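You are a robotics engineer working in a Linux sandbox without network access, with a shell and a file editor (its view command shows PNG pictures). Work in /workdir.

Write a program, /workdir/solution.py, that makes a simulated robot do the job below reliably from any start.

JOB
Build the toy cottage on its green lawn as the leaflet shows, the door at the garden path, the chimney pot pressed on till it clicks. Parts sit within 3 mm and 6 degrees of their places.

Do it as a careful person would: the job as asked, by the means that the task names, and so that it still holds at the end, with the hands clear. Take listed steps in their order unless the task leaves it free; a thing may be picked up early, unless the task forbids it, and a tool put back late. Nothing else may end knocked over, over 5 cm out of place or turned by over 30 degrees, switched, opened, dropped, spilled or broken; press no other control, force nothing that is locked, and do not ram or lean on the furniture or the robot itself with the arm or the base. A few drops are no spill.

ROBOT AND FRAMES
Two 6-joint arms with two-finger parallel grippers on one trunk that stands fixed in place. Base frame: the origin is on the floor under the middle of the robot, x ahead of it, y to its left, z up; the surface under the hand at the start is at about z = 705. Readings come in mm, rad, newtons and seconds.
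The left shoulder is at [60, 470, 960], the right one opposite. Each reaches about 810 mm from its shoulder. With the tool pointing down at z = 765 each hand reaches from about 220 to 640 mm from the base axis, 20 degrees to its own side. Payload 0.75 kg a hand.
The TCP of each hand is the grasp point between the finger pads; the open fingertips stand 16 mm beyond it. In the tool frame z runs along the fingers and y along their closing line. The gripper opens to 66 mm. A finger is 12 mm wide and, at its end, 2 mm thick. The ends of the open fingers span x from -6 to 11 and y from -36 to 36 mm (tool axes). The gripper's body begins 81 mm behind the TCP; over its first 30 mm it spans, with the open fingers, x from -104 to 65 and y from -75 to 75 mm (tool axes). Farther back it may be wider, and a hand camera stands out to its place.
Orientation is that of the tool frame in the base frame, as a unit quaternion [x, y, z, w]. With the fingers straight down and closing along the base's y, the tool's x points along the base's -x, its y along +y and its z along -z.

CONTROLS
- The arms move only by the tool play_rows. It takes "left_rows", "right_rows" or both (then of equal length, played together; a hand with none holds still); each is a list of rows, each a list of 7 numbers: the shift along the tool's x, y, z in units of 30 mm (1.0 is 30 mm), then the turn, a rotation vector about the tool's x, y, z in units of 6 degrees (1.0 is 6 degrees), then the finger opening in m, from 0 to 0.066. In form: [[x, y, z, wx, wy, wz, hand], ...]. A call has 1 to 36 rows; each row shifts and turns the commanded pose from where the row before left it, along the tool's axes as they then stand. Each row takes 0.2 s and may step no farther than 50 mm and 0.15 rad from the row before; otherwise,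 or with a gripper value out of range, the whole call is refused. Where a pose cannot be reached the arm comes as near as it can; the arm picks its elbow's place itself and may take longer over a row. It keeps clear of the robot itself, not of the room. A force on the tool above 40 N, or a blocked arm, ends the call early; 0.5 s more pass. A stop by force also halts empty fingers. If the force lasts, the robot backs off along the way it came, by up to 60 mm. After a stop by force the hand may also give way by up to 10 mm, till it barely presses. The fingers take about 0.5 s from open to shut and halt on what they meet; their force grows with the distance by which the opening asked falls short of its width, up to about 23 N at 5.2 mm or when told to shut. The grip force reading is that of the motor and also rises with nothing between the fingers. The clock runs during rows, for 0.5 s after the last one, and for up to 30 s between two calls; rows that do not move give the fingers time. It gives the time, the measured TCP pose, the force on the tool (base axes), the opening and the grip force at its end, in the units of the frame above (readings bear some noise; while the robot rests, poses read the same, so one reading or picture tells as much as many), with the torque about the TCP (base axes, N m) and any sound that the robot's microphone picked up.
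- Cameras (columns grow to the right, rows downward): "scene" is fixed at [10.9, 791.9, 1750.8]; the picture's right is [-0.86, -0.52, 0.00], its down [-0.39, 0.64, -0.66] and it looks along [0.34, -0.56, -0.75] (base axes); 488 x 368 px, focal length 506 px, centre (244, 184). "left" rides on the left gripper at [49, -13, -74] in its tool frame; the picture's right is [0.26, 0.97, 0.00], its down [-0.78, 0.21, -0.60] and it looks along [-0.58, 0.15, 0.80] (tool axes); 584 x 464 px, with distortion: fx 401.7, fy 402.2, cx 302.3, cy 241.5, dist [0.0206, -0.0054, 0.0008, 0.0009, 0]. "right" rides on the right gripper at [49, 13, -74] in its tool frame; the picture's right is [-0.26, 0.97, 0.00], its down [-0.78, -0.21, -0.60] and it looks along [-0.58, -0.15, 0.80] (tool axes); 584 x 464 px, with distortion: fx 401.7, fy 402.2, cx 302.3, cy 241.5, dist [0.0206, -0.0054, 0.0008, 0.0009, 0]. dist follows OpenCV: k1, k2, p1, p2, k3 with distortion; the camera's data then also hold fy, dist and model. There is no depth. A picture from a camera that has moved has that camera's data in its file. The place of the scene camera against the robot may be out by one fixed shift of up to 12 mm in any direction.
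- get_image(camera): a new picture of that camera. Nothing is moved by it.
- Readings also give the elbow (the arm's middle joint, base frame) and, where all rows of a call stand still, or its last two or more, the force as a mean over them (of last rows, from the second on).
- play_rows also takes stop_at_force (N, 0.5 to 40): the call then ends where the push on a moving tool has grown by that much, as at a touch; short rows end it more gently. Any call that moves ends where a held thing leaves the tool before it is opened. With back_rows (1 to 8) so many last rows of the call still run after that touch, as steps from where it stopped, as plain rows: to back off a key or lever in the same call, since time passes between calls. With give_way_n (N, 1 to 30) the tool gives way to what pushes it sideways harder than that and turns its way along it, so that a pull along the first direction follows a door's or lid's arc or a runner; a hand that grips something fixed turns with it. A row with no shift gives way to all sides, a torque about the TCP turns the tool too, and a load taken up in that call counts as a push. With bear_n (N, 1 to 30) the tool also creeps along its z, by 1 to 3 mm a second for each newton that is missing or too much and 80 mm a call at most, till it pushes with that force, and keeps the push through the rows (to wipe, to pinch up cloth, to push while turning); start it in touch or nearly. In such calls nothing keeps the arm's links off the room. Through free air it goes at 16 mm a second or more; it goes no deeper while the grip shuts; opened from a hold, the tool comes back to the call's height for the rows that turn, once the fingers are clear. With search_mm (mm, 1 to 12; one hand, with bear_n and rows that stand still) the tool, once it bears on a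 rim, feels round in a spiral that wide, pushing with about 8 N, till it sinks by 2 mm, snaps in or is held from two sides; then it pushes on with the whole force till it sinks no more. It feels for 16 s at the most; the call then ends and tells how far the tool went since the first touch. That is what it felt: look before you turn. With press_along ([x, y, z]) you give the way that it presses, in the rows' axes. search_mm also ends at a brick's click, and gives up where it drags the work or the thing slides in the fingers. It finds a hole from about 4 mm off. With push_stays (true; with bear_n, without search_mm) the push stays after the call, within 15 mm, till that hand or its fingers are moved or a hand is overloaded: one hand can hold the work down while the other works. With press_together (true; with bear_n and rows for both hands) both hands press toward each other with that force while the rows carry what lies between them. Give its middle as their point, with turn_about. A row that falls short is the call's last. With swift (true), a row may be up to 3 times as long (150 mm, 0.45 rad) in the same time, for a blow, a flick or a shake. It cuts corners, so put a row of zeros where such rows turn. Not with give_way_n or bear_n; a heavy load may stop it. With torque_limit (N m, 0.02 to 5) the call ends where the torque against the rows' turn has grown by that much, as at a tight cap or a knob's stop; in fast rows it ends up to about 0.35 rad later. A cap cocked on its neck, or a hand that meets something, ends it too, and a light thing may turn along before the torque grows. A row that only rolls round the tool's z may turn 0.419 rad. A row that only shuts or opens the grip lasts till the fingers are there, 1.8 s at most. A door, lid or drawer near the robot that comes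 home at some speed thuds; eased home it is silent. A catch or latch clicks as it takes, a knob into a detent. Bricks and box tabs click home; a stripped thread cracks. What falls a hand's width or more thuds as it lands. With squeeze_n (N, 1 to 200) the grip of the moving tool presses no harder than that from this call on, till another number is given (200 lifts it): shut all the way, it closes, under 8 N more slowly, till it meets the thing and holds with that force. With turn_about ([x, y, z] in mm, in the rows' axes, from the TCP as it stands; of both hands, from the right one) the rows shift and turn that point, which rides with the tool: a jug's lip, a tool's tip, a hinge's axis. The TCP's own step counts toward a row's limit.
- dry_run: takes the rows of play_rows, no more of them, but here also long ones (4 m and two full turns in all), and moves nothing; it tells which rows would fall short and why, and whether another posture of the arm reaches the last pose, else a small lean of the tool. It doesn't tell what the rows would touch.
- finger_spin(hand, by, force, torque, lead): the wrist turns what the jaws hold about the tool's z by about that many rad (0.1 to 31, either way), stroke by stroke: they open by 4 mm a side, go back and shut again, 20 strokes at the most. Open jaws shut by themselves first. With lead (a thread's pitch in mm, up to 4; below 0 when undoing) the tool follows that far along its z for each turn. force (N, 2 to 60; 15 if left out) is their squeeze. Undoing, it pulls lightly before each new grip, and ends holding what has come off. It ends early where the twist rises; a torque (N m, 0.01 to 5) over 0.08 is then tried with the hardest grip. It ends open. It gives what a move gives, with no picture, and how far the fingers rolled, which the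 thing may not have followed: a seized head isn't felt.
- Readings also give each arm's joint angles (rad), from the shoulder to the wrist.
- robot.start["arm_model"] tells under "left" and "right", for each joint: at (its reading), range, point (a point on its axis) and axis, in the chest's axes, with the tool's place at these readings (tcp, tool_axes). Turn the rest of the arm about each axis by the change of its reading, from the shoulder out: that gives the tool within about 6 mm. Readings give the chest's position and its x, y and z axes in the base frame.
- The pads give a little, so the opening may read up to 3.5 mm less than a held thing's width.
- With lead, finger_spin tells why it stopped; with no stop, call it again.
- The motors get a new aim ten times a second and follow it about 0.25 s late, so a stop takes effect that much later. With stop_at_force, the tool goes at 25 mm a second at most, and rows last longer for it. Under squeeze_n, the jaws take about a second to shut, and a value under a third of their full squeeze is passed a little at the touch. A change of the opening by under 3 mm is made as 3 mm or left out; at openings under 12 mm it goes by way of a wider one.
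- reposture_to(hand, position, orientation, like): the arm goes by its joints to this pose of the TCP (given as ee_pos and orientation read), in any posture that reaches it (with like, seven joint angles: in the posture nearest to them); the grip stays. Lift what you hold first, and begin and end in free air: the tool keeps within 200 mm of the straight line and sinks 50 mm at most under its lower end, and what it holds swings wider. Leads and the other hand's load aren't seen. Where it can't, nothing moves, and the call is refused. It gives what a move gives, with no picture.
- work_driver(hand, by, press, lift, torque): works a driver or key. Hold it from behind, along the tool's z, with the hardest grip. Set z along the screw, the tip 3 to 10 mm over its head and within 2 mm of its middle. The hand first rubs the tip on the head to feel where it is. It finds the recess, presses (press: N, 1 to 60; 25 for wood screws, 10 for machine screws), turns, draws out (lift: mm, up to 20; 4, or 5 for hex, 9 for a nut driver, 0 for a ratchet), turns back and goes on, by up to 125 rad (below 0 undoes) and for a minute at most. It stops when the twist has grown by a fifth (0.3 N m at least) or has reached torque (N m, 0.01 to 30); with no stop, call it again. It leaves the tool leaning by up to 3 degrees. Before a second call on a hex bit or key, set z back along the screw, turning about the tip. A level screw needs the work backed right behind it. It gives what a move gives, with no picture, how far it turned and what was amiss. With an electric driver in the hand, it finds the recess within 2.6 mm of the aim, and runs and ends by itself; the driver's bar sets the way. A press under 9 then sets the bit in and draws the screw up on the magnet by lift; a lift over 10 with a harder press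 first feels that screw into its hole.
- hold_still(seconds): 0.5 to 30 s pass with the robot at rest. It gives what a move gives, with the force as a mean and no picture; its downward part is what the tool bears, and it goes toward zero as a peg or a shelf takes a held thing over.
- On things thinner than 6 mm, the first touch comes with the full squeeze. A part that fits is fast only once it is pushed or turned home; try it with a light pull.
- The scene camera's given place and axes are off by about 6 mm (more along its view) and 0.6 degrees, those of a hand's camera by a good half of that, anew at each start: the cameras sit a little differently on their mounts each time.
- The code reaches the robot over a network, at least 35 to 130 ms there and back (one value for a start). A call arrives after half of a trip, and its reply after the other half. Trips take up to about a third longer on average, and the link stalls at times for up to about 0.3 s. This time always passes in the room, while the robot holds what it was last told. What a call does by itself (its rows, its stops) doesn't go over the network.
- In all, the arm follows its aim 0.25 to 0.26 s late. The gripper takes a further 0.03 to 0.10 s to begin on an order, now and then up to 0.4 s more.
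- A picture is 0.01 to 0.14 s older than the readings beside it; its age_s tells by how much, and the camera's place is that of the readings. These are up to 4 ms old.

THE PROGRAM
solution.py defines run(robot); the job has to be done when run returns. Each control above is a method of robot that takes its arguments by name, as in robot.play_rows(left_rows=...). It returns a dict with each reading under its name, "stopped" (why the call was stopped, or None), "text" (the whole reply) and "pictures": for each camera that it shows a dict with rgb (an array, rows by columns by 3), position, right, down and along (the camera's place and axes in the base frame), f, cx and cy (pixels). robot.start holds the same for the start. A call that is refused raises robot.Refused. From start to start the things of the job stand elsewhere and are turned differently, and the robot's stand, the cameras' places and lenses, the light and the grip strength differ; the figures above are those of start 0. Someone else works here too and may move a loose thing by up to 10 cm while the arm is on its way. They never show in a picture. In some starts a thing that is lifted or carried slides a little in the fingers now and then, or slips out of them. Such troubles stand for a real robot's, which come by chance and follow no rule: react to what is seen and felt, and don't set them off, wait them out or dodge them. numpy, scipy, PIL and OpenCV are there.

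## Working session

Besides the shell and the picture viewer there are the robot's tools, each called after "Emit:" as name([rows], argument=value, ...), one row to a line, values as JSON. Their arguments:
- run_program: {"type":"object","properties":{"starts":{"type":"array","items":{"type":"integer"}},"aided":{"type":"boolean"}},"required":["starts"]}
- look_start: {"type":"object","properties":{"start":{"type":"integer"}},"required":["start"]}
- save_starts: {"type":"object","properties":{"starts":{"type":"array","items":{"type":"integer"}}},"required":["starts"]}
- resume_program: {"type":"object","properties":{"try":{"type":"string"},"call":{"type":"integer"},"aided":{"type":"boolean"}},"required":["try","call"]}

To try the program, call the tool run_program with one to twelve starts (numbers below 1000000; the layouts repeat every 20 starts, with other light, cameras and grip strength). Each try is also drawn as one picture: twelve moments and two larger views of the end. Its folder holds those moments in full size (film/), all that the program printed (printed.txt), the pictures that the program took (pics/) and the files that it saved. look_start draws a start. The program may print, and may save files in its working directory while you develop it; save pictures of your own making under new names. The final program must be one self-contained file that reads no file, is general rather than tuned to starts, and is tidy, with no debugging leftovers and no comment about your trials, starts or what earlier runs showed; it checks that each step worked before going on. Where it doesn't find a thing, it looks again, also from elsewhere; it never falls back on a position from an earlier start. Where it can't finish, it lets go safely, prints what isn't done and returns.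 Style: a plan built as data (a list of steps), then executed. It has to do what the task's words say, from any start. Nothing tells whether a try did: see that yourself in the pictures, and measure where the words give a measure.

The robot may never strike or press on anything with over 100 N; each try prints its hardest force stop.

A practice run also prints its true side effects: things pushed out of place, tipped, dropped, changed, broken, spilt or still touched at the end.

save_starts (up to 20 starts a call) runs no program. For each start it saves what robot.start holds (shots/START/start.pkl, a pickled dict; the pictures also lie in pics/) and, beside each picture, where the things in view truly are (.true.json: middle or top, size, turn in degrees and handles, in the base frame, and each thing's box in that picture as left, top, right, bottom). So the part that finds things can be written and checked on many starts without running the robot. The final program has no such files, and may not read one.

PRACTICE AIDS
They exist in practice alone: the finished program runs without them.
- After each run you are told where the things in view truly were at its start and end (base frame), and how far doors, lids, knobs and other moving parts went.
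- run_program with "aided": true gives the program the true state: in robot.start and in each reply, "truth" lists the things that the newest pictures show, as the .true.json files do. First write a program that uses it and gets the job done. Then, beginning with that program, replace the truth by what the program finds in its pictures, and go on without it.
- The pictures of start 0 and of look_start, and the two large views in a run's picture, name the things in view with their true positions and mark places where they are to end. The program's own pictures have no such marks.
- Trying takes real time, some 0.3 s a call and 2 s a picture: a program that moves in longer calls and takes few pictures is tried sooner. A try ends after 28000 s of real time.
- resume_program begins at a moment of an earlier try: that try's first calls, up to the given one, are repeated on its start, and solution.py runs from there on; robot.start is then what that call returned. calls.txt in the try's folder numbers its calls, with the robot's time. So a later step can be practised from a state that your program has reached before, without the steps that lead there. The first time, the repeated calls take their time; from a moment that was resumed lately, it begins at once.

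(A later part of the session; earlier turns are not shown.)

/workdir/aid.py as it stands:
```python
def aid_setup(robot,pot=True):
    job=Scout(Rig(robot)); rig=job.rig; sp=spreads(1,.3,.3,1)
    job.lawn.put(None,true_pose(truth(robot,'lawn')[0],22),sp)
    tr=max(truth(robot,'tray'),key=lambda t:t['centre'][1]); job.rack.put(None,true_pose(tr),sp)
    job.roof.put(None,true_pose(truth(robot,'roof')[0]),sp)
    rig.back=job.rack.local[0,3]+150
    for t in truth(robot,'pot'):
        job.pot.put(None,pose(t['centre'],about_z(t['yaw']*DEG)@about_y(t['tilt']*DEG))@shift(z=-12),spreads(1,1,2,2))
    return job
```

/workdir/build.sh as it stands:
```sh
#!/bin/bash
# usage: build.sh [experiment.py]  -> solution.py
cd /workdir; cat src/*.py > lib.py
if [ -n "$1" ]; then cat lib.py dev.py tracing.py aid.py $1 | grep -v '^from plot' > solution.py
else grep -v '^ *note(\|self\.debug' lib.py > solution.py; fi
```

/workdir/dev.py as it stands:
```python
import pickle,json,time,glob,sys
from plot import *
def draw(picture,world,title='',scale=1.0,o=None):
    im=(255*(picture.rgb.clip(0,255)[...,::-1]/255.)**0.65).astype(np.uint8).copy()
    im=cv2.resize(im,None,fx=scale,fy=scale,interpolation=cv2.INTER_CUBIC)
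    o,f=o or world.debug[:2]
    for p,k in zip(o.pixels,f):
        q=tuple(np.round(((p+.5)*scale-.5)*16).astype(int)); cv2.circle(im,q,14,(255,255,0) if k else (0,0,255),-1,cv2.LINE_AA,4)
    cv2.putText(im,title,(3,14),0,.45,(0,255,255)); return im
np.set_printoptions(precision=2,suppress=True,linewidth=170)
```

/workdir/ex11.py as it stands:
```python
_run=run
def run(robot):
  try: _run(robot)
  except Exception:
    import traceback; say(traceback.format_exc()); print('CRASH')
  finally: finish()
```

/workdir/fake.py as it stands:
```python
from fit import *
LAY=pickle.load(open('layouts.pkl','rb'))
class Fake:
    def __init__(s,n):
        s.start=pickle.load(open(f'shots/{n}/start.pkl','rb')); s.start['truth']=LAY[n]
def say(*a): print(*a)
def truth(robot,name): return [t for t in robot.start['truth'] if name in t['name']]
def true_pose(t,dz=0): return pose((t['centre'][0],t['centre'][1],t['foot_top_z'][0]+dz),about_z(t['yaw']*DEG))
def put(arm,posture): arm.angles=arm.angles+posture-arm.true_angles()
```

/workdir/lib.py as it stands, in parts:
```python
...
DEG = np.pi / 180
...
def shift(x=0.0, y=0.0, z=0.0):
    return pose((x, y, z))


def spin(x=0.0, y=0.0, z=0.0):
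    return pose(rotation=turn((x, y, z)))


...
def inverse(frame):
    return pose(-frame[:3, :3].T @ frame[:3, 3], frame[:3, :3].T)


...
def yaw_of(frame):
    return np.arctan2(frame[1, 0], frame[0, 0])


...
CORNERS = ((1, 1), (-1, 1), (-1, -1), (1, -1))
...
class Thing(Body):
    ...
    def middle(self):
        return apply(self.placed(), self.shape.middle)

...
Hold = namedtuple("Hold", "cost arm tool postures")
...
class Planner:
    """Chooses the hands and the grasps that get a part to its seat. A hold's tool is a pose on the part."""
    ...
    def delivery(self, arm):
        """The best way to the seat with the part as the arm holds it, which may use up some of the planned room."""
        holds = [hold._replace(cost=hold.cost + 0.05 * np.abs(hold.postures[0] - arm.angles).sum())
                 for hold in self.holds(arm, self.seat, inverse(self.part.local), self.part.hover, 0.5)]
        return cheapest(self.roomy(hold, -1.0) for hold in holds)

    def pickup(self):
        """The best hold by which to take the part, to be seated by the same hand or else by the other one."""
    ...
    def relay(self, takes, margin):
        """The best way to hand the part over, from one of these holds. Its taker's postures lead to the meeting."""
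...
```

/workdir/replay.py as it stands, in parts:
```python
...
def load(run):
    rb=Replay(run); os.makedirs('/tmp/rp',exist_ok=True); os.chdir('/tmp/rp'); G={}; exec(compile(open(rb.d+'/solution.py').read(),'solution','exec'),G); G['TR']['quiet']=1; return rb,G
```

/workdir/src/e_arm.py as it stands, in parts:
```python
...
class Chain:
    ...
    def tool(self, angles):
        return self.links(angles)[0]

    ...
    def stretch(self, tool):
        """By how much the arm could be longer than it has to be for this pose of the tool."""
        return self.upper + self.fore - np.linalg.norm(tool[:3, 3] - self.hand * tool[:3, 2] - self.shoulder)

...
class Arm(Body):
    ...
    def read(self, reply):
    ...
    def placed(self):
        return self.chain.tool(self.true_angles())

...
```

```bash
cd /workdir && python3 - <<'E'
import pickle,numpy as np
np.set_printoptions(precision=2,suppress=True,linewidth=200)
R=pickle.load(open('runs/036_start117/raw.pkl','rb'))
for i in range(236,250):
    r=R[i-1]
    if r[0]=='shoot': continue
    c,k,rep,_=r
    print(i,c,k.get('hand'),np.array(k.get('like',[])),'->',np.array(rep['right_joint angles']),rep['right_ee_pos'],rep['right_elbow'],rep['right_ft_force'],rep.get('right_moment'))
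E
grep -n "24[0-9]" runs/036_start117/calls.txt | head -12 | cut -c1-200; ls runs/036_start117/film
```

```text
236 play_rows None [] -> [ 0.48  0.89  0.    1.06 -2.16 -0.88  0.02] [563.5, -62.2, 861.4] [299.9, -344.1, 1100.7] [-7.2, -3.9, 2.0] [0.07, -0.08, -0.08]
237 play_rows None [] -> [ 0.48  0.9   0.    1.06 -2.16 -0.88  0.02] [563.6, -62.1, 861.5] [299.9, -344.1, 1100.7] [-6.9, -3.6, 1.1] [0.04, -0.05, -0.04]
239 reposture_to left [0.11 0.15 0.   2.01 0.23 0.99 1.45] -> [ 0.48  0.9   0.    1.06 -2.16 -0.88  0.02] [563.6, -62.1, 861.5] [299.9, -344.1, 1100.7] [-5.1, -3.4, 1.6] [0.07, -0.07, -0.09]
240 reposture_to left [0.88 0.8  0.   0.84 0.01 1.25 2.79] -> [ 0.48  0.9   0.    1.06 -2.16 -0.88  0.02] [563.6, -62.1, 861.5] [299.9, -344.1, 1100.7] [-4.5, -1.6, 0.2] [0.04, -0.03, -0.04]
241 reposture_to right [ 0.46  1.04  0.    0.67 -1.8  -0.7  -0.01] -> [ 0.47  1.05  0.    0.69 -1.81 -0.71 -0.01] [655.2, -29.8, 948.9] [318.9, -339.9, 1057.0] [-20.2, -10.0, 3.9] [-0.09, 0.06, 0.3]
242 reposture_to right [ 0.3   0.26  0.    0.82 -1.68 -0.16  0.23] -> [ 0.42  0.89  0.    0.74 -1.77 -0.55  0.05] [691.9, -73.1, 1049.8] [307.0, -358.1, 1101.1] [-21.2, -8.8, -1.7] [0.19, -0.15, -0.27]
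243 reposture_to right [ 0.42  0.87  0.    0.74 -1.77 -0.55  0.05] -> [ 0.43  0.9   0.    0.74 -1.77 -0.55  0.04] [691.5, -71.0, 1047.0] [308.0, -358.1, 1099.0] [10.1, 2.9, -0.9] [0.06, 0.1, 0.33]
244 play_rows None [] -> [ 0.43  0.9   0.    0.74 -1.77 -0.55  0.04] [691.6, -71.2, 1046.9] [308.0, -358.1, 1099.0] [7.9, 4.1, -1.9] [0.06, 0.04, 0.26]
245 reposture_to left [0.87 0.76 0.   0.85 0.02 1.23 2.79] -> [ 0.43  0.9   0.    0.74 -1.77 -0.55  0.04] [691.6, -71.2, 1046.9] [308.0, -358.1, 1099.0] [6.8, 2.9, -0.9] [0.08, 0.08, 0.22]
246 reposture_to right [ 0.42  0.79  0.    0.7  -1.88 -0.58  0.18] -> [ 0.42  0.84  0.    0.72 -1.89 -0.57  0.17] [684.6, -74.8, 1085.2] [300.1, -360.9, 1115.0] [-1.9, 0.3, -6.5] [0.06, -0.08, -0.3]
247 reposture_to right [ 0.42  0.75  0.    0.5  -2.17 -0.69  0.54] -> [ 0.42  0.79  0.    0.53 -2.17 -0.68  0.54] [668.4, -83.7, 1174.9] [293.0, -366.1, 1129.1] [3.7, 3.1, -5.7] [0.2, -0.11, -0.23]
248 reposture_to right [ 1.02 -0.12  0.    1.81 -0.38  0.9  -0.18] -> [ 1.02 -0.09  0.    1.81 -0.38  0.9  -0.18] [336.4, -135.3, 1057.4] [77.1, -441.8, 1264.0] [7.3, 11.0, 1.7] [0.23, -0.17, 0.12]
249 reposture_to right [ 1.01  0.11  0.    1.98 -0.58  0.56  0.07] -> [ 1.01  0.11  0.    1.98 -0.58  0.56  0.07] [350.8, -115.9, 941.8] [109.1, -392.9, 1252.0] [0.1, 2.3, 5.1] [-0.22, 0.13, -0.17]
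224:224 241.9 s play_rows
225:225 242.0 s get_image
226:226 242.2 s get_image
227:227 245.6 s reposture_to
228:228 246.8 s play_rows
229:229 246.8 s get_image
230:230 248.5 s play_rows
231:231 249.5 s play_rows
232:232 249.6 s get_image
240:240 260.5 s reposture_to
241:241 262.5 s reposture_to
242:242 263.8 s reposture_to
00_0s.png
01_24s.png
02_60s.png
03_82s.png
04_107s.png
05_135s.png
06_188s.png
07_234s.png
08_290s.png
09_364s.png
10_502s.png
11_563s.png
```

```bash
cd /workdir && python3 - <<'E'
# how large do the force readings get at the end of reposture moves, vs. posture conditioning
import pickle,glob,numpy as np
np.set_printoptions(precision=2,suppress=True,linewidth=200)
rows=[]
for d in sorted(glob.glob('runs/0[23]*_start*')):
    try: R=pickle.load(open(d+'/raw.pkl','rb'))
    except Exception as e: continue
    for i,r in enumerate(R,1):
        if r[0]=='shoot': continue
        c,k,rep,_=r
        if rep['stopped']:
            s=k.get('hand') or ('left' if 'left_rows' in k else 'right')
            print(d,i,c,s,np.array(rep[s+'_joint angles']),rep[s+'_ee_pos'],rep['stopped'][:90])
E
```

```text
runs/024_start31 445 play_rows right [ 0.62  0.11  0.    2.37  0.02  0.69 -0.82] [280.4, -309.6, 816.2] stopped in row 6 (right hand): the held thing left the tool; the commanded pose is now the
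runs/026_start42 486 play_rows left [ 0.91  0.56  0.    1.25 -0.14  1.15 -2.69] [408.9, 61.8, 915.3] stopped in row 3 (left hand): the force on the tool passed its limit at 40 N (the readings
runs/026_start42 508 play_rows left [0.83 0.57 0.   1.24 0.05 1.16 2.66] [416.3, 66.5, 914.4] stopped in row 3 (left hand): the force on the tool passed its limit at 40 N (the readings
runs/026_start53 738 play_rows left [0.86 0.69 0.   1.07 0.18 0.96 2.55] [438.4, -14.9, 920.3] stopped in row 3 (left hand): the force on the tool passed its limit at 43 N (the readings
runs/026_start53 762 play_rows left [0.86 0.69 0.   1.06 0.18 0.96 2.55] [436.4, -16.5, 919.4] stopped in row 3 (left hand): the force on the tool passed its limit at 40 N (the readings
runs/027_start33 431 play_rows right [ 0.73  0.47  0.    1.74 -0.24  1.14 -0.93] [382.0, -241.0, 831.2] stopped in row 9 (right hand): the held thing left the tool; the commanded pose is now the
runs/032_start111 543 play_rows right [ 1.04  0.46  0.    1.55  0.01  1.15 -0.17] [288.9, -77.2, 876.3] stopped in row 2 (right hand): the force on the tool passed its limit at 41 N (the reading
runs/032_start111 572 play_rows right [ 1.04  0.46  0.    1.56  0.01  1.15 -0.16] [288.2, -78.1, 875.6] stopped in row 2 (right hand): the force on the tool passed its limit at 41 N (the reading
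runs/032_start111 598 play_rows right [ 1.04  0.46  0.    1.55  0.01  1.15 -0.16] [288.6, -75.9, 875.9] stopped in row 3 (right hand): the force on the tool passed its limit at 42 N (the reading
runs/032_start111 604 play_rows right [ 0.63  0.24  0.    2.39 -0.02  0.57 -0.77] [274.1, -316.9, 775.2] stopped in row 6 (right hand): the force on the tool passed its limit at 52 N (the reading
runs/036_start117 242 reposture_to right [ 0.42  0.89  0.    0.74 -1.77 -0.55  0.05] [691.9, -73.1, 1049.8] stopped (right hand): the force on the tool passed its limit at 42 N (the readings are fro
runs/036_start133 384 play_rows right [ 0.73  0.47  0.    1.74 -0.24  1.14 -0.92] [381.7, -242.3, 829.3] stopped in row 8 (right hand): the held thing left the tool; the commanded pose is now the
```

```bash
cd /workdir && grep -n "=====" runs/036_start113/trace.txt | tail -4; awk '/slide in the door/{f=1} f' runs/036_start113/trace.txt | cut -c1-200 | head -70
```

```text
120:===== slide in the back wall
152:===== slide in one side wall
197:===== slide in the other side wall
227:===== slide in the door at the path
===== slide in the door at the path
pickup left 3.2 [  10.57   -0.     76.59 -169.14    0.     61.56]
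  match d123 call 325 left yellow panel 0.94/52 finger 1.00/77 finger 1.00/72
  match d124 call 328 left yellow panel 0.92/73 finger 1.00/77 finger 1.00/72
gripped 3.8 [-0.15 -0.59 -0.06 -0.03  0.01 -0.05]
  match d125 call 333 left yellow panel 0.69/74 finger 0.98/54 finger 0.93/27
put left 1.7 [ -9.52  -0.05  76.3   -0.29 139.87   0.17]
vantage [-0.34  0.58  1.49 -0.69  1.21  1.67]
  match d126 call 339 left post 1.00/15 post 0.89/37 white panel 0.27/14 yellow panel 0.75/70 blue panel 1.00/15 finger 1.00/60 finger 0.30/27
  match d127 call 339 left post 1.00/15 post 0.89/37 yellow panel 0.75/70 blue panel 1.00/15 finger 1.00/60
  match d128 call 340 right lawn 0.91/158 post 0.98/41 post 0.79/52 post 0.76/28 post 1.00/20 white panel 1.00/4 yellow panel 0.90/105 blue panel 0.00/7 white panel 1.00/6 finger 0.75/64 finger 0.92/7
  match d129 call 342 left post 1.00/3 post 0.89/36 white panel 0.50/16 yellow panel 0.76/70 blue panel 1.00/15 finger 1.00/60 finger 0.33/27
  match d130 call 342 left post 1.00/3 post 0.89/36 white panel 0.50/16 yellow panel 0.76/70 blue panel 1.00/15 finger 1.00/60
  match d131 call 343 right lawn 0.94/158 post 0.93/44 post 0.74/52 post 0.71/23 post 0.90/21 white panel 1.00/4 yellow panel 0.92/105 blue panel 0.00/3 white panel 1.00/3 finger 0.76/62 finger 0.92/7
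align 0 [1.64 0.01 6.4  0.07 0.14 0.12]
  match d132 call 349 left post 1.00/14 post 0.92/37 white panel 0.82/16 yellow panel 0.76/70 blue panel 1.00/18 finger 1.00/61 finger 0.19/27
  match d133 call 349 left post 1.00/14 post 0.92/37 white panel 0.82/16 yellow panel 0.76/70 blue panel 1.00/18 finger 1.00/61
  match d134 call 350 right lawn 0.93/158 post 0.96/47 post 0.74/49 post 0.90/19 post 0.64/18 yellow panel 0.92/105 blue panel 0.00/6 white panel 1.00/2 finger 0.79/60 finger 0.93/73
align 1 [0.06 1.15 1.68 0.13 0.13 0.29]
ease [ 0.83 -0.41 -0.86 -0.54 -0.37 -0.08] [-4.6  8.6  2.8]
ease [-1.33  0.02  0.07 -0.33 -0.02 -0.06] [ 4.3 -8.9 -6.3]
ease [-1.53  3.42  3.58  0.88  0.89 -0.49] [-4.8  7.4  4.2]
feel [-1.9   3.04  4.1   0.94  0.59 -0.39] [-2.  -1.2  6. ]
feel [ 3.15 -1.34 -0.26 -0.23  0.11 -0.17] [-5.2 10.8  4.4]
ease [ 1.67  2.66  4.12  0.85  0.56 -0.32] [-4.8  1.   7.1]
feel [ 1.13  3.11  4.02  0.9   0.59 -0.21] [-12.6  21.9   5. ]
feel [ 3.04 -1.3  -2.01 -0.1   0.14 -0.29] [-4.7  6.1  5. ]
  match d135 call 366 left post 0.82/19 post 0.84/55 white panel 0.89/17 yellow panel 0.53/74 blue panel 0.96/22 finger 0.98/61 finger 0.44/27
  match d136 call 367 right lawn 0.94/158 post 0.63/44 post 0.78/48 post 0.40/5 post 1.00/9 yellow panel 0.88/100 blue panel 0.00/4 white panel 1.00/4 finger 0.83/57 finger 0.95/73
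entered [-10.07  -0.87  73.5   -0.12  11.69  -0.34]
TROUBLE the yellow panel has not gone in
TROUBLE the yellow panel is not held as it has to be
  match d137 call 379 right lawn 0.86/130 post 0.75/31 post 0.91/21 post 0.83/4 post 0.76/28 white panel 1.00/24 blue panel 0.91/22 white panel 1.00/18 roof 0.97/101 finger 0.97/70 finger 0.95/73
  match d138 call 379 right yellow panel 0.64/49 finger 0.97/70 finger 0.95/73
   spot yellow panel 0.32 [346. -83. 714.] [0.83 0.56 0.  ] 123 0.64/49
  match d139 call 379 right yellow panel 0.64/49 finger 0.97/70 finger 0.95/73
   spot yellow panel 0.32 [346. -83. 714.] [-0.83 -0.56 -0.  ] -56 0.64/49
  match d140 call 379 right yellow panel 0.37/45 finger 0.97/70 finger 0.95/73
   spot yellow panel 0.32 [ 357. -125.  746.] [ 0. -0.  1.] 28 0.37/45
  match d141 call 379 right yellow panel 0.07/44 finger 0.97/70 finger 0.95/73
   spot yellow panel 0.25 [328. -59. 746.] [-0.01  0.    1.  ] 57 0.07/44
  match d142 call 379 right yellow panel 0.13/45 finger 0.97/70 finger 0.95/73
   spot yellow panel 0.23 [325. -65. 745.] [-0.  0.  1.] 54 0.13/45
  match d143 call 381 right lawn 0.73/128 post 0.98/61 post 0.91/22 white panel 0.95/36 roof 0.79/32 finger 0.93/70 finger 0.99/73
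  match d144 call 381 right yellow panel 0.13/86 finger 0.93/70 finger 0.99/73
   spot yellow panel 0.37 [ 381. -108.  746.] [ 0.   -0.01  1.  ] 7 0.13/86
  match d145 call 381 right yellow panel 0.05/96 finger 0.93/70 finger 0.99/73
   spot yellow panel 0.36 [ 363. -108.  747.] [-0.01 -0.01  1.  ] 6 0.05/96
  match d146 call 381 right yellow panel 0.11/97 finger 0.93/70 finger 0.99/73
   spot yellow panel 0.36 [ 372. -109.  746.] [-0. -0.  1.] 11 0.11/97
  match d147 call 381 right yellow panel 0.10/103 finger 0.93/70 finger 0.99/73
   spot yellow panel 0.34 [ 353. -112.  747.] [ 0.01 -0.01  1.  ] 13 0.10/103
  match d148 call 381 right yellow panel 0.59/94 finger 0.93/70 finger 0.99/73
   spot yellow panel 0.33 [351. -85. 716.] [0.89 0.45 0.01] 116 0.59/94
  match d149 call 381 right yellow panel 0.59/94 finger 0.93/70 finger 0.99/73
   spot yellow panel 0.33 [351. -85. 716.] [-0.89 -0.45 -0.01] -63 0.59/94
  match d150 call 381 right yellow panel 0.59/94 finger 0.93/70 finger 0.99/73
   spot yellow panel 0.31 [351. -85. 716.] [-0.89 -0.45 -0.01] -63 0.59/94
TROUBLE no hand reaches both the yellow panel and its place
TROUBLE no hand reaches both the yellow panel and its place
TROUBLE no hand reaches both the yellow panel and its place
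TROUBLE no hand reaches both the yellow panel and its place
TROUBLE no hand reaches both the yellow panel and its place
GAVE UP no hand reaches both the yellow panel and its place
cpu 27.546181342
```

```bash
cd /workdir && cat t22.py; cat t70.py; cat tracing.py
```

```text
from fake import *
exec(open('aid.py').read())
def tilt(T): return np.degrees(np.arccos(-T[2,2]))
for n in map(int,sys.argv[1:]):
    job=aid_setup(Fake(n)); t0=time.time(); out=[]
    L=job.lawn; S=job.rig.left.chain.shoulder
    seats=sorted([shift(55*x,40*y,-16) for x,y in CORNERS],key=lambda s:-np.linalg.norm((L.placed()@s)[:3,3]-S))
    steps=[(p,L,s) for p,s in zip(job.posts,seats)]+[(job.panels[2],L,shift(0,40,0)),(job.panels[0],L,shift(55,0,0)@spin(z=np.pi/2)),(job.panels[3],L,shift(-55,0,0)@spin(z=np.pi/2)),(job.panels[1],L,shift(0,-40,0)),(job.roof,L,shift(z=75)),(job.pot,job.roof,shift(z=73.3))]
    for p,b,s in steps:
        try:
            pl=Planner(job.rig,p,b.placed()@s); c=pl.pickup(); t='%s%3d/%.1f'%(c.arm.name[0],tilt(c.tool),c.cost)
            p.put(c.arm,inverse(c.tool),np.zeros(6)); c.arm.held=p
            d=pl.delivery(c.arm)
            if not d or d.cost>2.5:
                r=pl.relay([Hold(0,c.arm,c.tool,None)],3); t+='>%d/%.1f(%s)'%(tilt(r.taker.tool),r.cost,d and '%.1f'%d.cost) if r else '>none(%s)'%(d and '%.1f'%d.cost)
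            c.arm.held=None
            out.append(t)
        except Trouble: out.append('  --    ')
        p.put(b,s,np.zeros(6))
    print('%2d'%n,' '.join(out),'%.1fs'%(time.time()-t0),flush=True)
from fake import *
exec(open('aid.py').read())
# how often a slightly different grip / lawn belief leaves no delivery or relay
rng=np.random.default_rng(0)
for n in map(int,sys.argv[1:]):
    job=aid_setup(Fake(n)); t0=time.time(); out=[]
    L=job.lawn; S=job.rig.left.chain.shoulder
    seats=sorted([shift(55*x,40*y,-16) for x,y in CORNERS],key=lambda s:-np.linalg.norm((L.placed()@s)[:3,3]-S))
    steps=[(p,L,s) for p,s in zip(job.posts,seats)]+[(job.panels[2],L,shift(0,40,0)),(job.panels[0],L,shift(55,0,0)@spin(z=np.pi/2)),(job.panels[3],L,shift(-55,0,0)@spin(z=np.pi/2)),(job.panels[1],L,shift(0,-40,0)),(job.roof,L,shift(z=75)),(job.pot,job.roof,shift(z=73.3))]
    for p,b,s in steps:
        try:
            c=Planner(job.rig,p,b.placed()@s).pickup(); c.arm.held=p; bad=0; why=''
            for k in range(12):
                p.put(c.arm,inverse(c.tool@from_twist(rng.normal(size=6)*np.array([1.2,.1,1.2,.3*DEG,1*DEG,.3*DEG]))),np.zeros(6))
                pl=Planner(job.rig,p,b.placed()@s@from_twist(rng.normal(size=6)*spreads(2,.5,.3,.7)*(1,1,1,1,1,1))@inverse(s)@s if False else b.placed()@s)
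                if not pl.delivery(c.arm) and not pl.relay([Hold(0,c.arm,inverse(p.local),None)],3):
                    bad+=1; why='reach' if not pl.deliveries(c.arm,Grasp(inverse(p.local),0)) else 'room'
            c.arm.held=None
            out.append('%s%.1f'%(c.arm.name[0],c.cost)+('!%d%s'%(bad,why) if bad else ''))
        except Trouble: out.append('--')
        p.put(b,s,np.zeros(6))
    print('%2d'%n,' '.join(out),'%.0fs'%(time.time()-t0),flush=True)
# ---- development tracing
TR={'raw':[],'n':0,'steer':[],'calls':0,'truth':None,'log':open('trace.txt','w'),'t0':time.process_time()}
def say(*a): print(*a,file=TR['log'],flush=True)
note=say
def tw(t): return np.r_[t[:3],t[3:]/DEG]
_match=World.match
def match(self,picture,camera,bodies,*a,**k):
    before=[b.placed() for b in bodies]; self.debug=None
    r=_match(self,picture,camera,bodies,*a,**k); TR['n']+=1
    txt=' '.join('%s %.2f/%d'%(b.name,m.share,m.count) for b,m in r.items() if m.count>2)
    say('  match d%03d call %d'%(TR['n'],TR['calls']),camera.parent.name,txt)
    if self.debug and not TR.get('quiet'): cv2.imwrite('d%03d.jpg'%TR['n'],draw(picture,self,'%d %s'%(TR['n'],txt)),[1,90])
    return r
World.match=match
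class Spy:
    def __init__(s,robot,rig): s.r=robot; s.rig=rig; s.Refused=robot.Refused; s.start=robot.start
    def __getattr__(s,control):
        def f(**k):
            try: r=getattr(s.r,control)(**k)
            except Exception as e: say('  REFUSED',control,str(e)[:100],k.get('hand'),np.round(k.get('position',0)),np.array(k.get('like',0))); raise
            if control=='get_image': return r
            TR['calls']+=1; TR['raw'].append((control,k,{a:b for a,b in r.items() if a not in ('pictures','truth','text')},[(a.aim,a.chain.own(r[a.name+'_joint angles'])) for a in s.rig.arms]))
            extra=[l for l in r['text'].split('\n') if l.strip() and 'joints allow' not in l and not l.startswith(('head pan','left_','right_','clock','chest','truth','left joints','right joints'))]
            if r['stopped'] or extra: say('  call',TR['calls'],control,'stopped',r['stopped'],str(extra)[:400])
            return r
        return f
_init=Rig.__init__
def init(self,robot): _init(self,robot); self.robot=Spy(robot,self)
Rig.__init__=init
_shoot=Rig.shoot
def shoot(self,arm):
    TR['calls']+=1; p=_shoot(self,arm); TR['raw'].append(('shoot',arm.name,p.given,[(a.aim,a.angles) for a in self.arms])); return p
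Rig.shoot=shoot
_steer=Rig.steer
def steer(self,arm,goals,*a,**k):
    a0,aim0=arm.angles,arm.aim; r=_steer(self,arm,goals,*a,**k); TR['steer'].append((arm.name,a0,aim0,goals[-1],arm.aim,arm.angles,arm.load,len(goals),arm.force)); return r
Rig.steer=steer
def truth(robot,name):
    return [t for t in robot.start['truth'] if name in t['name']]
def true_pose(t,dz=0): return pose((t['centre'][0],t['centre'][1],t['foot_top_z'][0]+dz),about_z(t['yaw']*DEG))
def finish(): pickle.dump(TR['raw'],open('raw.pkl','wb')); pickle.dump(TR['steer'],open('steer.pkl','wb')); say('cpu',time.process_time()-TR['t0'])
_look=Scout.look
TR['col']=[]
def look(self,*arms,without=()):
    _look(self,*arms,without=without)
    for k,arm in enumerate(arms):
        bodies=list(self.views[arm]); o=self.world.outline(arm.picture,arm.camera,bodies,without)
        TR['col'].append(dict(call=TR['calls']-len(arms)+k+1,arm=arm.name,tint=arm.picture.tint,o={a:np.float32(b) if b.dtype==float else b for a,b in o._asdict().items() if a!='per_twist'},names=[b.name for b in bodies],held=[b.root() in self.rig.arms for b in bodies],m=[tuple(self.views[arm][b]) for b in bodies]))
Scout.look=look
_finish=finish
def finish(): pickle.dump(TR['col'],open('col.pkl','wb')); _finish()
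```

```bash
cd /workdir && python3 - <<'E'
import pickle,numpy as np
np.set_printoptions(precision=1,suppress=True,linewidth=220)
R=pickle.load(open('runs/036_start113/raw.pkl','rb'))
prev=None
for i in range(334,372):
    r=R[i-1]
    if r[0]=='shoot': continue
    c,k,rep,st=r
    aim,ang=st[0]
    if aim is None: continue
    if prev is not None: print(i,c[:4],'dAim',(aim-prev[0])*1e3,'dAng',(ang-prev[1])*1e3,'lag',(aim-ang)*1e3,rep['left_ft_force'],[l for l in [rep.get('note')] if l])
    prev=(aim,ang)
print(np.round(ang,2).tolist())
import sys
sys.path.insert(0,'.')
s=pickle.load(open('shots/113/start.pkl','rb')); print(s['arm_model']['left']['range'])
E
```

```text
335 repo dAim [0. 0. 0. 0. 0. 0.] dAng [  399.   286. -1032.  -148.   -39. -1294.] lag [-397.1 -330.1 1022.9  147.4   47.7 1296.5] [-11.4, 25.9, -4.5] []
336 repo dAim [  397.5   315.4 -1021.9  -149.1   -56.7 -1297.8] dAng [  -5.   80.   61.  -12. -113.   77.] lag [  5.4 -94.7 -60.   10.3 104.  -78.3] [0.5, -3.5, 4.5] []
337 repo dAim [  -8.3   87.    61.3  -16.8 -112.8   87.7] dAng [ 0.  2.  2.  0. -2.  0.] lag [-2.8 -9.7 -0.7 -6.5 -6.7  9.4] [0.3, -0.5, 3.0] []
338 play dAim [0. 0. 0. 0. 0. 0.] dAng [ 0.  0.  0.  0. -1.  0.] lag [-2.8 -9.7 -0.7 -6.5 -5.7  9.4] [-0.8, 1.3, 2.6] []
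341 play dAim [  29.9  -98.4  153.4 -111.9  -90.1  118.9] dAng [  25.  -61.  171. -110. -102.  126.] lag [  2.1 -47.1 -18.3  -8.4   6.1   2.3] [11.7, -29.2, -2.4] []
344 play dAim [ -4.9  52.8  12.8  -6.1 -15.9  13.4] dAng [ -2.   1.  17.  -4. -19.  17.] lag [ -0.9   4.7 -22.6 -10.5   9.2  -1.3] [-0.2, -3.5, 4.2] []
345 play dAim [-2.2 -1.2 -0.9  0.   0.   0. ] dAng [  0.  13. -10.  -5.   7.   0.] lag [ -3.1  -9.4 -13.5  -5.5   2.2  -1.3] [-9.9, 24.4, -0.2] []
346 play dAim [  6.  -48.4  -4.3   0.    0.    0. ] dAng [ 0. -9. -3.  0. -2.  2.] lag [  2.9 -48.9 -14.7  -5.5   4.2  -3.3] [10.9, -24.4, -4.3] []
347 play dAim [ 0.  48.  11.8  0.   0.   0. ] dAng [ 2.  3.  3.  0.  4. -2.] lag [ 0.9 -3.8 -5.9 -5.5  0.2 -1.3] [0.0, -2.3, 4.2] []
348 play dAim [  0.    0.  -10.9   0.    0.    0. ] dAng [  0.  13. -17.   2.   5.  -3.] lag [  0.9 -16.8   0.2  -7.5  -4.8   1.7] [-9.7, 25.2, -0.5] []
351 play dAim [  0.  -45.4   2.1   0.    0.   -5.8] dAng [  0. -13.  15.  -2.  -9.   3.] lag [  0.9 -49.3 -12.7  -5.5   4.2  -7.1] [7.6, -18.0, -4.9] []
352 play dAim [ 0.  49.8 -3.1  0.   0.   0. ] dAng [ 0.  7. -5.  3.  6. -9.] lag [  0.9  -6.5 -10.7  -8.5  -1.8   1.9] [-9.7, 25.2, -0.3] []
353 play dAim [-3.4  3.9  6.7  0.  -9.7  6.6] dAng [0. 6. 0. 0. 0. 2.] lag [ -2.5  -8.6  -4.   -8.5 -11.5   6.5] [-4.4, 10.4, 2.9] []
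354 play dAim [ 0.2  2.7  3.4 -4.  -4.2  7.4] dAng [ 0.  5.  0.  0. -6.  4.] lag [ -2.3 -10.9  -0.6 -12.6  -9.7   9.9] [-4.6, 8.6, 2.8] []
355 play dAim [  6.5 -47.4   1.9  -1.5   0.    3.4] dAng [  1.  -2.   2.  -3. -10.   7.] lag [  3.2 -56.3  -0.8 -11.1   0.3   6.3] [7.0, -15.5, -4.5] []
356 play dAim [ 2.2 -2.2  3.6  0.  10.1  0. ] dAng [ 2. -5. 12. -5.  5.  5.] lag [  3.4 -53.5  -9.1  -6.1   5.4   1.3] [4.3, -8.9, -6.3] []
357 play dAim [ -8.8   0.   -7.1  21.7   0.  -10.9] dAng [-3. -2.  0. 17.  0. -7.] lag [ -2.4 -51.5 -16.2  -1.3   5.4  -2.6] [4.7, -12.1, -5.3] []
358 play dAim [ -7.    0.   -3.3  20.8 -12.8 -11.2] dAng [ -7.  -2. -19.  25.   0. -14.] lag [ -2.4 -49.5  -0.4  -5.5  -7.4   0.3] [-0.4, -2.5, -4.3] []
359 play dAim [ -7.1  49.7 -12.9  22.2   0.  -17.5] dAng [ -6.   6.  -5.  12.  -9. -16.] lag [-3.5 -5.8 -8.3  4.6  1.6 -1.2] [-4.8, 7.4, 4.2] []
360 play dAim [-4.4  5.6 -8.1  6.5 12.5 -7.1] dAng [-3.  0. -4.  7.  2. -5.] lag [ -4.9  -0.1 -12.4   4.2  12.1  -3.3] [-2.0, -1.2, 6.0] []
361 play dAim [ 7.7  0.  18.7  2.2  6.9  0. ] dAng [ 5.  0. 11.  1. 14.  0.] lag [-2.2 -0.1 -4.7  5.4  5.  -3.3] [-5.2, 10.8, 4.4] []
362 play dAim [ -9.5   4.  -15.7   5.  -14.8   0. ] dAng [-5.  1. -6.  9. -9. -5.] lag [ -6.8   2.9 -14.4   1.4  -0.8   1.7] [-9.7, 16.7, 3.6] []
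363 play dAim [-4.   6.6 -6.7  6.6  0.   0. ] dAng [-2.  4. -7.  5. -3.  0.] lag [ -8.8   5.5 -14.1   3.    2.2   1.7] [-4.8, 1.0, 7.1] []
364 play dAim [ -5.1   6.8 -10.7   4.7   7.7 -11.3] dAng [ 0.  3. -7.  0.  2.  0.] lag [-13.9   9.3 -17.9   7.7   7.9  -9.6] [-12.6, 21.9, 5.0] []
365 play dAim [ 1.7 -3.2 17.4  1.8  5.6 -1.2] dAng [ 0.  2. 14.  2.  1. -4.] lag [-12.3   4.1 -14.4   7.5  12.4  -6.8] [-4.7, 6.1, 5.0] []
368 play dAim [0. 0. 0. 0. 0. 0.] dAng [0. 0. 0. 0. 2. 0.] lag [-12.3   4.1 -14.4   7.5  10.4  -6.8] [-4.8, 6.1, 5.5] []
369 play dAim [  0.  -77.  -55.5  14.   55.8 -50.1] dAng [-10. -14. -64.  25.  68. -57.] lag [ -2.3 -58.9  -6.   -3.5  -1.8   0. ] [0.3, -0.4, -7.0] []
370 play dAim [0. 0. 0. 0. 0. 0.] dAng [ 0.  0. -2.  0.  0.  0.] lag [ -2.3 -58.9  -4.   -3.5  -1.8   0. ] [1.5, -2.3, -7.3] []
371 repo dAim [0. 0. 0. 0. 0. 0.] dAng [  3. -70.  -2.  10.  51. -37.] lag [ -5.3  11.1  -2.  -13.5 -52.8  37. ] [8.7, -16.8, -2.6] []
[1.16, 0.9, 0.66, -0.69, 1.28, 1.2]
[[-3.05433, 3.05433], [-1.81514, 1.22173], [0.0, 0.0], [0.03491, 3.10669], [-3.05433, 3.05433], [-1.8326, 2.19911], [-3.05433, 3.05433]]
```

```bash
cd /workdir && cat fake.py aid.py | head -60; ./build.sh ex11.py; cat > t80.py <<'E'
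from fake import *
exec(open('aid.py').read())
def tilt(T): return np.degrees(np.arccos(-T[2,2]))
for n in map(int,sys.argv[1:]):
    job=aid_setup(Fake(n)); t0=time.time(); out=[]
    L=job.lawn; S=job.rig.left.chain.shoulder
    seats=sorted([shift(55*x,40*y,-16) for x,y in CORNERS],key=lambda s:-np.linalg.norm((L.placed()@s)[:3,3]-S))
    steps=[(p,L,s) for p,s in zip(job.posts,seats)]+[(job.panels[2],L,shift(0,40,0)),(job.panels[0],L,shift(55,0,0)@spin(z=np.pi/2)),(job.panels[3],L,shift(-55,0,0)@spin(z=np.pi/2)),(job.panels[1],L,shift(0,-40,0)),(job.roof,L,shift(z=75)),(job.pot,job.roof,shift(z=73.3))]
    for p,b,s in steps:
        try:
            pl=Planner(job.rig,p,b.placed()@s); c=pl.pickup(); t='%s%2d/%.1f'%(c.arm.name[0],tilt(c.tool),c.cost)
            p.put(c.arm,inverse(c.tool),np.zeros(6)); c.arm.held=p
            d=pl.delivery(c.arm); ch=c.arm.chain
            if d: t+=' s%3d'%min(ch.stretch(ch.tool(q)) for q in d.postures)
            if not d or d.cost>2.5:
                r=pl.relay([Hold(0,c.arm,c.tool,None)],3); t+='>%d/%.1f'%(tilt(r.taker.tool),r.cost) if r else '>none'
            c.arm.held=None
            out.append('%-14s'%t)
        except Trouble: out.append('  --    ')
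        p.put(b,s,np.zeros(6))
    print('%2d'%n,np.round(L.middle()[:2]),int(yaw_of(L.placed())/DEG),'|'.join(out),flush=True)
E
(python3 t80.py 0 1 2 3 4 5 6 7 8 9 > /tmp/a.txt &  python3 t80.py 10 11 12 13 14 15 16 17 18 19 > /tmp/b.txt; wait); cat /tmp/a.txt /tmp/b.txt
```

```text
from fit import *
LAY=pickle.load(open('layouts.pkl','rb'))
class Fake:
    def __init__(s,n):
        s.start=pickle.load(open(f'shots/{n}/start.pkl','rb')); s.start['truth']=LAY[n]
def say(*a): print(*a)
def truth(robot,name): return [t for t in robot.start['truth'] if name in t['name']]
def true_pose(t,dz=0): return pose((t['centre'][0],t['centre'][1],t['foot_top_z'][0]+dz),about_z(t['yaw']*DEG))
def put(arm,posture): arm.angles=arm.angles+posture-arm.true_angles()
def aid_setup(robot,pot=True):
    job=Scout(Rig(robot)); rig=job.rig; sp=spreads(1,.3,.3,1)
    job.lawn.put(None,true_pose(truth(robot,'lawn')[0],22),sp)
    tr=max(truth(robot,'tray'),key=lambda t:t['centre'][1]); job.rack.put(None,true_pose(tr),sp)
    job.roof.put(None,true_pose(truth(robot,'roof')[0]),sp)
    rig.back=job.rack.local[0,3]+150
    for t in truth(robot,'pot'):
        job.pot.put(None,pose(t['centre'],about_z(t['yaw']*DEG)@about_y(t['tilt']*DEG))@shift(z=-12),spreads(1,1,2,2))
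    return job
 0 [441.  -9.] -101 l48/2.3 s 28  |l24/0.7 s 29  |l15/0.4 s 26  |l 0/0.0 s 35  |l32/1.8 s 18  |l32/1.8 s 16  |l 7/0.2 s 34  |l 7/0.4 s 26  |r15/0.3 s 43  |r50/0.6 s 66  
 1 [355.  84.] -83 l 0/0.2 s 29  |l 0/0.1 s 62  |l 0/0.1 s115  |l 0/0.1 s158  |l 0/0.2 s 73  |l 0/0.3 s 49  |l 0/0.1 s139  |l 0/0.2 s111  |r24/0.7 s 34  |r50/1.1 s 60  
 2 [418.  55.] -87 l24/0.6 s 40  |l 7/0.2 s 42  |l 0/0.1 s 47  |l 0/0.1 s 99  |l 7/0.2 s 37  |l15/0.5 s 28  |l 0/0.1 s 75  |l 0/0.2 s 56  |r24/1.0 s 24  |r50/1.3 s 47  
 3 [401. 100.] -112 l 7/0.2 s 36  |l 0/0.1 s 59  |l 0/0.1 s 83  |l 0/0.0 s131  |l 0/0.1 s 44  |l 0/0.2 s 52  |l 0/0.1 s 96  |l 0/0.1 s113  |r32/1.2 s 35  |r50/0.8 s 51  
 4 [346. -18.] 109 l24/0.7 s 46  |l15/0.6 s 25  |l 0/0.1 s 57  |l 0/0.1 s 74  |l 7/0.3 s 50  |l 0/0.2 s 71  |l48/2.6>15/0.3|l 7/0.3 s 35  |r 0/0.1 s 53  |r50/0.6 s 62  
 5 [352.  27.] 75 l15/0.4 s 33  |l 0/0.2 s 39  |l 0/0.1 s 51  |l 0/0.1 s113  |l 0/0.2 s 79  |l 0/0.3 s 84  |l 7/0.2 s 40  |l 7/0.3 s 44  |r 7/0.3 s 34  |r70/0.7 s 96  
 6 [421.  34.] -32 l24/0.6 s 40  |l15/0.5 s 30  |l 0/0.1 s 50  |l 0/0.1 s 77  |l 7/0.3 s 54  |l48/2.5>24/0.4|l 0/0.1 s 71  |l 7/0.3 s 37  |r24/1.1 s 50  |r50/0.5 s 71  
 7 [441. 143.] 77 l 7/0.2 s 37  |l 0/0.1 s 62  |l 0/0.1 s 82  |l 0/0.0 s133  |l 0/0.1 s113  |l 0/0.2 s 99  |l 0/0.1 s 51  |l 0/0.2 s 45  |l40/2.1 s138  |r50/0.6 s 36  
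 8 [484.  81.] -7 l32/0.9 s 37  |l15/0.3 s 39  |l 7/0.1 s 48  |l 0/0.0 s 72  |l 0/0.2 s 29  |l24/1.5 s 13  |l 0/0.1 s 50  |l15/0.4 s 35  |r48/2.7 s 35  |r50/0.5 s 37  
 9 [520.  -3.] -77 l48/3.3>32/0.8|l40/1.7 s 27  |l24/0.8 s 21  |l15/0.2 s 46  |l40/2.1 s 24  |l48/2.6>24/0.4|l24/0.9 s 22  |l24/0.8 s 27  |r32/1.3 s 31  |r80/0.8 s149  
10 [439. 127.] -158 l 7/0.2 s 41  |l 0/0.1 s 52  |l 0/0.1 s 75  |l 0/0.1 s124  |l 0/0.2 s 36  |l 0/0.2 s 89  |l 0/0.1 s 44  |l 0/0.1 s105  |r56/3.3 s 30  |r50/0.5 s 36  
11 [314. -53.] -100 r32/1.0 s 72  |l15/0.4 s 33  |l 7/0.1 s 44  |l 0/0.1 s 67  |l15/0.5 s 28  |l48/2.5>24/0.4|l 0/0.2 s 44  |l 7/0.3 s 54  |r 0/0.2 s 91  |r59/0.5 s 61  
12 [473.  45.] 77 l32/1.1 s 26  |l15/0.3 s 40  |l15/0.3 s 40  |l 0/0.0 s 50  |l 7/0.2 s 44  |l 7/0.2 s 50  |l24/0.6 s 34  |l32/1.6 s 17  |r32/0.9 s 35  |r80/0.8 s135  
13 [444. -18.] 2 r40/1.4 s 71  |l24/0.7 s 27  |l24/0.5 s 40  |l 7/0.1 s 55  |l15/0.3 s 35  |l32/1.9 s 16  |l15/0.3 s 48  |l48/2.6>24/0.4|r15/0.3 s 35  |  --    
14 [353. -23.] -79 l24/0.7 s 32  |l15/0.6 s 23  |l 0/0.1 s 44  |l 0/0.1 s 73  |l 7/0.3 s 28  |l48/2.6>15/0.3|l 0/0.1 s 60  |l 7/0.3 s 48  |r 0/0.2 s 53  |r50/0.5 s 40  
15 [443.  81.] -89 l24/0.6 s 37  |l 7/0.2 s 48  |l 0/0.1 s 42  |l 0/0.1 s 99  |l 7/0.2 s 34  |l15/0.4 s 38  |l 0/0.1 s 73  |l 0/0.2 s 62  |r40/2.0 s 32  |r80/1.3 s137  
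16 [422.  45.] -179 l24/0.7 s 28  |l 7/0.2 s 40  |l 7/0.2 s 53  |l 0/0.1 s 86  |l15/0.4 s 32  |l 0/0.2 s 56  |l15/0.4 s 36  |l 0/0.2 s 53  |r24/1.1 s 30  |r59/1.6 s 68  
17 [498.  21.] 20 l40/1.7 s 27  |l24/0.7 s 28  |l24/0.5 s 46  |l 7/0.1 s 38  |l15/0.6 s 21  |l32/1.3 s 32  |l15/0.3 s 38  |l48/2.7>24/0.5|r32/0.9 s 34  |r50/0.5 s 39  
18 [343.  46.] 103 l 7/0.2 s 39  |l 0/0.2 s 33  |l 0/0.1 s103  |l 0/0.1 s131  |l 0/0.2 s 82  |l 0/0.2 s121  |l 7/0.2 s 34  |l 0/0.2 s 55  |r15/0.3 s 44  |r29/0.2 s 50  
19 [417.  46.] -90 l24/0.6 s 32  |l 7/0.2 s 38  |l 0/0.1 s 39  |l 0/0.1 s 92  |l 7/0.3 s 29  |l15/0.6 s 25  |l 0/0.1 s 68  |l 0/0.2 s 52  |r24/0.6 s 34  |  --    
```

```bash
cd /workdir && cat > t81.py <<'E'
import glob,re,numpy as np
rows=[]
for d in sorted(glob.glob('runs/0[23]*_start*')):
    if int(d[5:8])<24: continue
    try: T=open(d+'/trace.txt').read()
    except: continue
    for sec in T.split('=====')[1:]:
        name=sec.split('\n')[0].strip()
        kind='panel' if 'slide' in name else 'post' if 'stand' in name else 'roof' if 'roof on' in name else 'pot' if 'set the pot' in name else None
        if not kind: continue
        m=re.search(r'\nput (\w+) ([\d.]+) \[(.*?)\]',sec)
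        if not m: continue
        E=[np.array(x.split(),float) for x in re.findall(r'\nease \[(.*?)\]',sec)]
        ent=[np.array(x.split(),float) for x in re.findall(r'\nentered \[(.*?)\]',sec)]
        if not E: continue
        E=np.array(E)
        rows.append((kind,d[5:],float(m.group(2)),'relay' in sec,np.abs(E[:,1]).max(),np.abs(E[:,0]).max(),sec.count('\nfeel'),sec.count('TROUBLE'),max([abs(e[4]) for e in ent] or [0])))
for kind in ('panel','post','roof','pot'):
    R=[r for r in rows if r[0]==kind]
    print(kind,len(R))
    for lo,hi in ((0,.25),(.25,.5),(.5,.8),(.8,1.2),(1.2,9)):
        S=[r for r in R if lo<=r[2]<hi]
        if S: print('  cost',lo,hi,'n',len(S),'relays',sum(r[3] for r in S),'y err p50/p90/max',np.round(np.percentile([r[4] for r in S],[50,90,100]),1),'x',np.round(np.percentile([r[5] for r in S],[50,90,100]),1),'feel',sum(r[6]>0 for r in S),'trouble',sum(r[7]>0 for r in S),'pivot',np.round(np.percentile([r[8] for r in S],[50,90,100]),1))
for r in rows:
    if r[0]=='panel' and (r[2]>=1.0 or r[8]>2.5 or r[7]): print(r)
E
python3 t81.py
```

```text
panel 276
  cost 0 0.25 n 173 relays 10 y err p50/p90/max [0.8 1.3 2.4] x [0.9 1.4 2.2] feel 0 trouble 12 pivot [0.3 0.6 0.9]
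  cost 0.25 0.5 n 53 relays 3 y err p50/p90/max [0.9 1.8 2.1] x [1.1 1.6 2.3] feel 0 trouble 8 pivot [0.3 0.6 0.9]
  cost 0.5 0.8 n 13 relays 6 y err p50/p90/max [1.  1.9 2.1] x [1.  1.5 1.9] feel 0 trouble 0 pivot [0.3 0.6 1. ]
  cost 0.8 1.2 n 20 relays 1 y err p50/p90/max [1.  1.4 2.4] x [1.1 1.5 2. ] feel 0 trouble 2 pivot [0.4 0.7 0.8]
  cost 1.2 9 n 17 relays 2 y err p50/p90/max [1.5 2.8 3.4] x [1.3 1.9 2.2] feel 1 trouble 4 pivot [ 0.4  0.6 11.7]
post 276
  cost 0 0.25 n 223 relays 0 y err p50/p90/max [0.4 1.1 3. ] x [0.5 1.  2.6] feel 0 trouble 19 pivot [0.2 0.8 2.2]
  cost 0.25 0.5 n 39 relays 0 y err p50/p90/max [0.6 1.6 2.4] x [0.5 1.4 1.6] feel 2 trouble 2 pivot [0.2 0.9 1.9]
  cost 0.5 0.8 n 9 relays 3 y err p50/p90/max [0.3 1.5 1.7] x [0.8 2.1 2.1] feel 0 trouble 1 pivot [0.3 1.7 3.3]
  cost 0.8 1.2 n 5 relays 0 y err p50/p90/max [0.7 0.7 0.7] x [0.8 2.4 3.4] feel 0 trouble 1 pivot [0.8 1.  1.2]
roof 66
  cost 0 0.25 n 40 relays 0 y err p50/p90/max [0.7 1.4 2. ] x [0.8 1.6 3. ] feel 2 trouble 12 pivot [0.1 0.3 0.4]
  cost 0.25 0.5 n 16 relays 0 y err p50/p90/max [0.7 1.3 3.7] x [1.  1.5 1.7] feel 1 trouble 3 pivot [0.1 0.3 0.4]
  cost 0.5 0.8 n 7 relays 0 y err p50/p90/max [0.8 1.6 2.1] x [0.8 1.4 1.5] feel 0 trouble 1 pivot [0.1 0.3 0.3]
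  cost 0.8 1.2 n 3 relays 0 y err p50/p90/max [1.2 1.5 1.5] x [1.2 1.3 1.3] feel 0 trouble 1 pivot [0.2 0.2 0.2]
pot 62
  cost 0 0.25 n 2 relays 0 y err p50/p90/max [0.8 1.1 1.2] x [0.9 1.  1. ] feel 0 trouble 0 pivot [0.4 0.5 0.5]
  cost 0.25 0.5 n 18 relays 0 y err p50/p90/max [0.5 0.8 1.5] x [0.6 1.1 2.1] feel 1 trouble 2 pivot [0.5 1.1 2.5]
  cost 0.5 0.8 n 31 relays 0 y err p50/p90/max [0.5 0.9 1.3] x [0.6 1.1 1.6] feel 5 trouble 5 pivot [0.5 1.6 4.3]
  cost 0.8 1.2 n 7 relays 0 y err p50/p90/max [0.5 0.9 1.3] x [0.5 0.7 0.8] feel 1 trouble 3 pivot [0.3 0.4 0.6]
  cost 1.2 9 n 4 relays 0 y err p50/p90/max [0.7 1.1 1.2] x [0.4 0.4 0.4] feel 0 trouble 2 pivot [0.2 0.2 0.2]
('panel', '024_start28', 1.3, False, np.float64(1.33), np.float64(2.24), 0, 0, np.float64(0.44))
('panel', '024_start31', 0.3, False, np.float64(1.24), np.float64(1.59), 0, 2, np.float64(0.25))
('panel', '025_start33', 1.4, False, np.float64(1.19), np.float64(0.92), 0, 0, np.float64(0.68))
('panel', '025_start45', 0.3, False, np.float64(1.85), np.float64(1.74), 0, 1, np.float64(0.39))
('panel', '025_start49', 1.2, True, np.float64(1.47), np.float64(1.2), 0, 0, np.float64(0.51))
('panel', '026_start33', 1.4, False, np.float64(1.76), np.float64(1.51), 0, 7, np.float64(0.46))
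('panel', '026_start53', 1.3, True, np.float64(2.9), np.float64(1.96), 0, 6, np.float64(0.46))
('panel', '027_start33', 0.1, False, np.float64(1.26), np.float64(1.02), 0, 1, np.float64(0.31))
('panel', '027_start33', 1.5, False, np.float64(1.02), np.float64(0.92), 0, 0, np.float64(0.07))
('panel', '027_start48', 1.3, False, np.float64(0.68), np.float64(0.81), 0, 0, np.float64(0.25))
('panel', '027_start53', 0.2, False, np.float64(0.98), np.float64(0.85), 0, 2, np.float64(0.75))
('panel', '027_start53', 1.6, False, np.float64(0.85), np.float64(1.87), 0, 0, np.float64(0.42))
('panel', '028_start33', 1.6, False, np.float64(2.0), np.float64(1.4), 0, 0, np.float64(0.36))
('panel', '028_start34', 0.3, True, np.float64(0.9), np.float64(1.19), 0, 1, np.float64(0.16))
('panel', '028_start50', 0.1, False, np.float64(0.67), np.float64(2.01), 0, 1, np.float64(0.21))
('panel', '028_start52', 1.1, False, np.float64(1.13), np.float64(0.69), 0, 0, np.float64(0.41))
('panel', '028_start53', 1.5, False, np.float64(1.41), np.float64(1.22), 0, 0, np.float64(0.48))
('panel', '028_start54', 0.8, True, np.float64(1.13), np.float64(1.5), 0, 2, np.float64(0.61))
('panel', '029_start40', 1.0, False, np.float64(0.34), np.float64(0.7), 0, 0, np.float64(0.63))
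('panel', '030_start100', 1.1, False, np.float64(0.52), np.float64(1.2), 0, 0, np.float64(0.67))
('panel', '030_start108', 1.3, False, np.float64(1.95), np.float64(1.11), 0, 0, np.float64(0.26))
('panel', '030_start109', 1.2, False, np.float64(1.8), np.float64(1.32), 0, 0, np.float64(0.34))
('panel', '031_start108', 1.2, False, np.float64(1.86), np.float64(1.36), 0, 0, np.float64(0.03))
('panel', '032_start110', 0.2, False, np.float64(1.53), np.float64(1.21), 0, 1, np.float64(0.29))
('panel', '032_start111', 0.3, False, np.float64(1.21), np.float64(2.31), 0, 1, np.float64(0.09))
('panel', '032_start112', 0.1, False, np.float64(1.19), np.float64(0.66), 0, 1, np.float64(0.17))
('panel', '033_start110', 0.2, False, np.float64(0.83), np.float64(0.35), 0, 1, np.float64(0.32))
('panel', '033_start111', 0.3, False, np.float64(1.1), np.float64(0.71), 0, 1, np.float64(0.01))
('panel', '033_start111', 0.2, False, np.float64(0.94), np.float64(0.44), 0, 1, np.float64(0.18))
('panel', '033_start112', 0.1, False, np.float64(0.68), np.float64(0.69), 0, 1, np.float64(0.26))
('panel', '033_start112', 0.1, False, np.float64(0.57), np.float64(1.1), 0, 1, np.float64(0.46))
('panel', '033_start112', 1.1, False, np.float64(1.07), np.float64(0.96), 0, 0, np.float64(0.07))
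('panel', '034_start113', 0.9, False, np.float64(0.59), np.float64(0.8), 0, 1, np.float64(0.01))
('panel', '034_start113', 0.2, False, np.float64(0.47), np.float64(0.99), 0, 1, np.float64(0.8))
('panel', '034_start113', 2.2, False, np.float64(1.28), np.float64(0.73), 0, 1, np.float64(0.29))
('panel', '034_start115', 0.4, False, np.float64(0.86), np.float64(1.4), 0, 1, np.float64(0.56))
('panel', '034_start115', 0.1, False, np.float64(0.36), np.float64(0.71), 0, 1, np.float64(0.2))
('panel', '034_start116', 0.3, False, np.float64(1.09), np.float64(1.27), 0, 1, np.float64(0.31))
('panel', '034_start116', 0.1, False, np.float64(0.78), np.float64(1.2), 0, 1, np.float64(0.33))
('panel', '036_start113', 1.7, False, np.float64(3.42), np.float64(1.67), 4, 7, np.float64(11.69))
('panel', '036_start117', 0.3, False, np.float64(0.81), np.float64(1.47), 0, 1, np.float64(0.42))
('panel', '036_start129', 1.4, False, np.float64(0.72), np.float64(1.7), 0, 0, np.float64(0.51))
('panel', '036_start133', 1.0, False, np.float64(1.37), np.float64(1.38), 0, 0, np.float64(0.47))
('panel', '036_start133', 1.6, False, np.float64(2.76), np.float64(1.01), 0, 0, np.float64(0.2))
```

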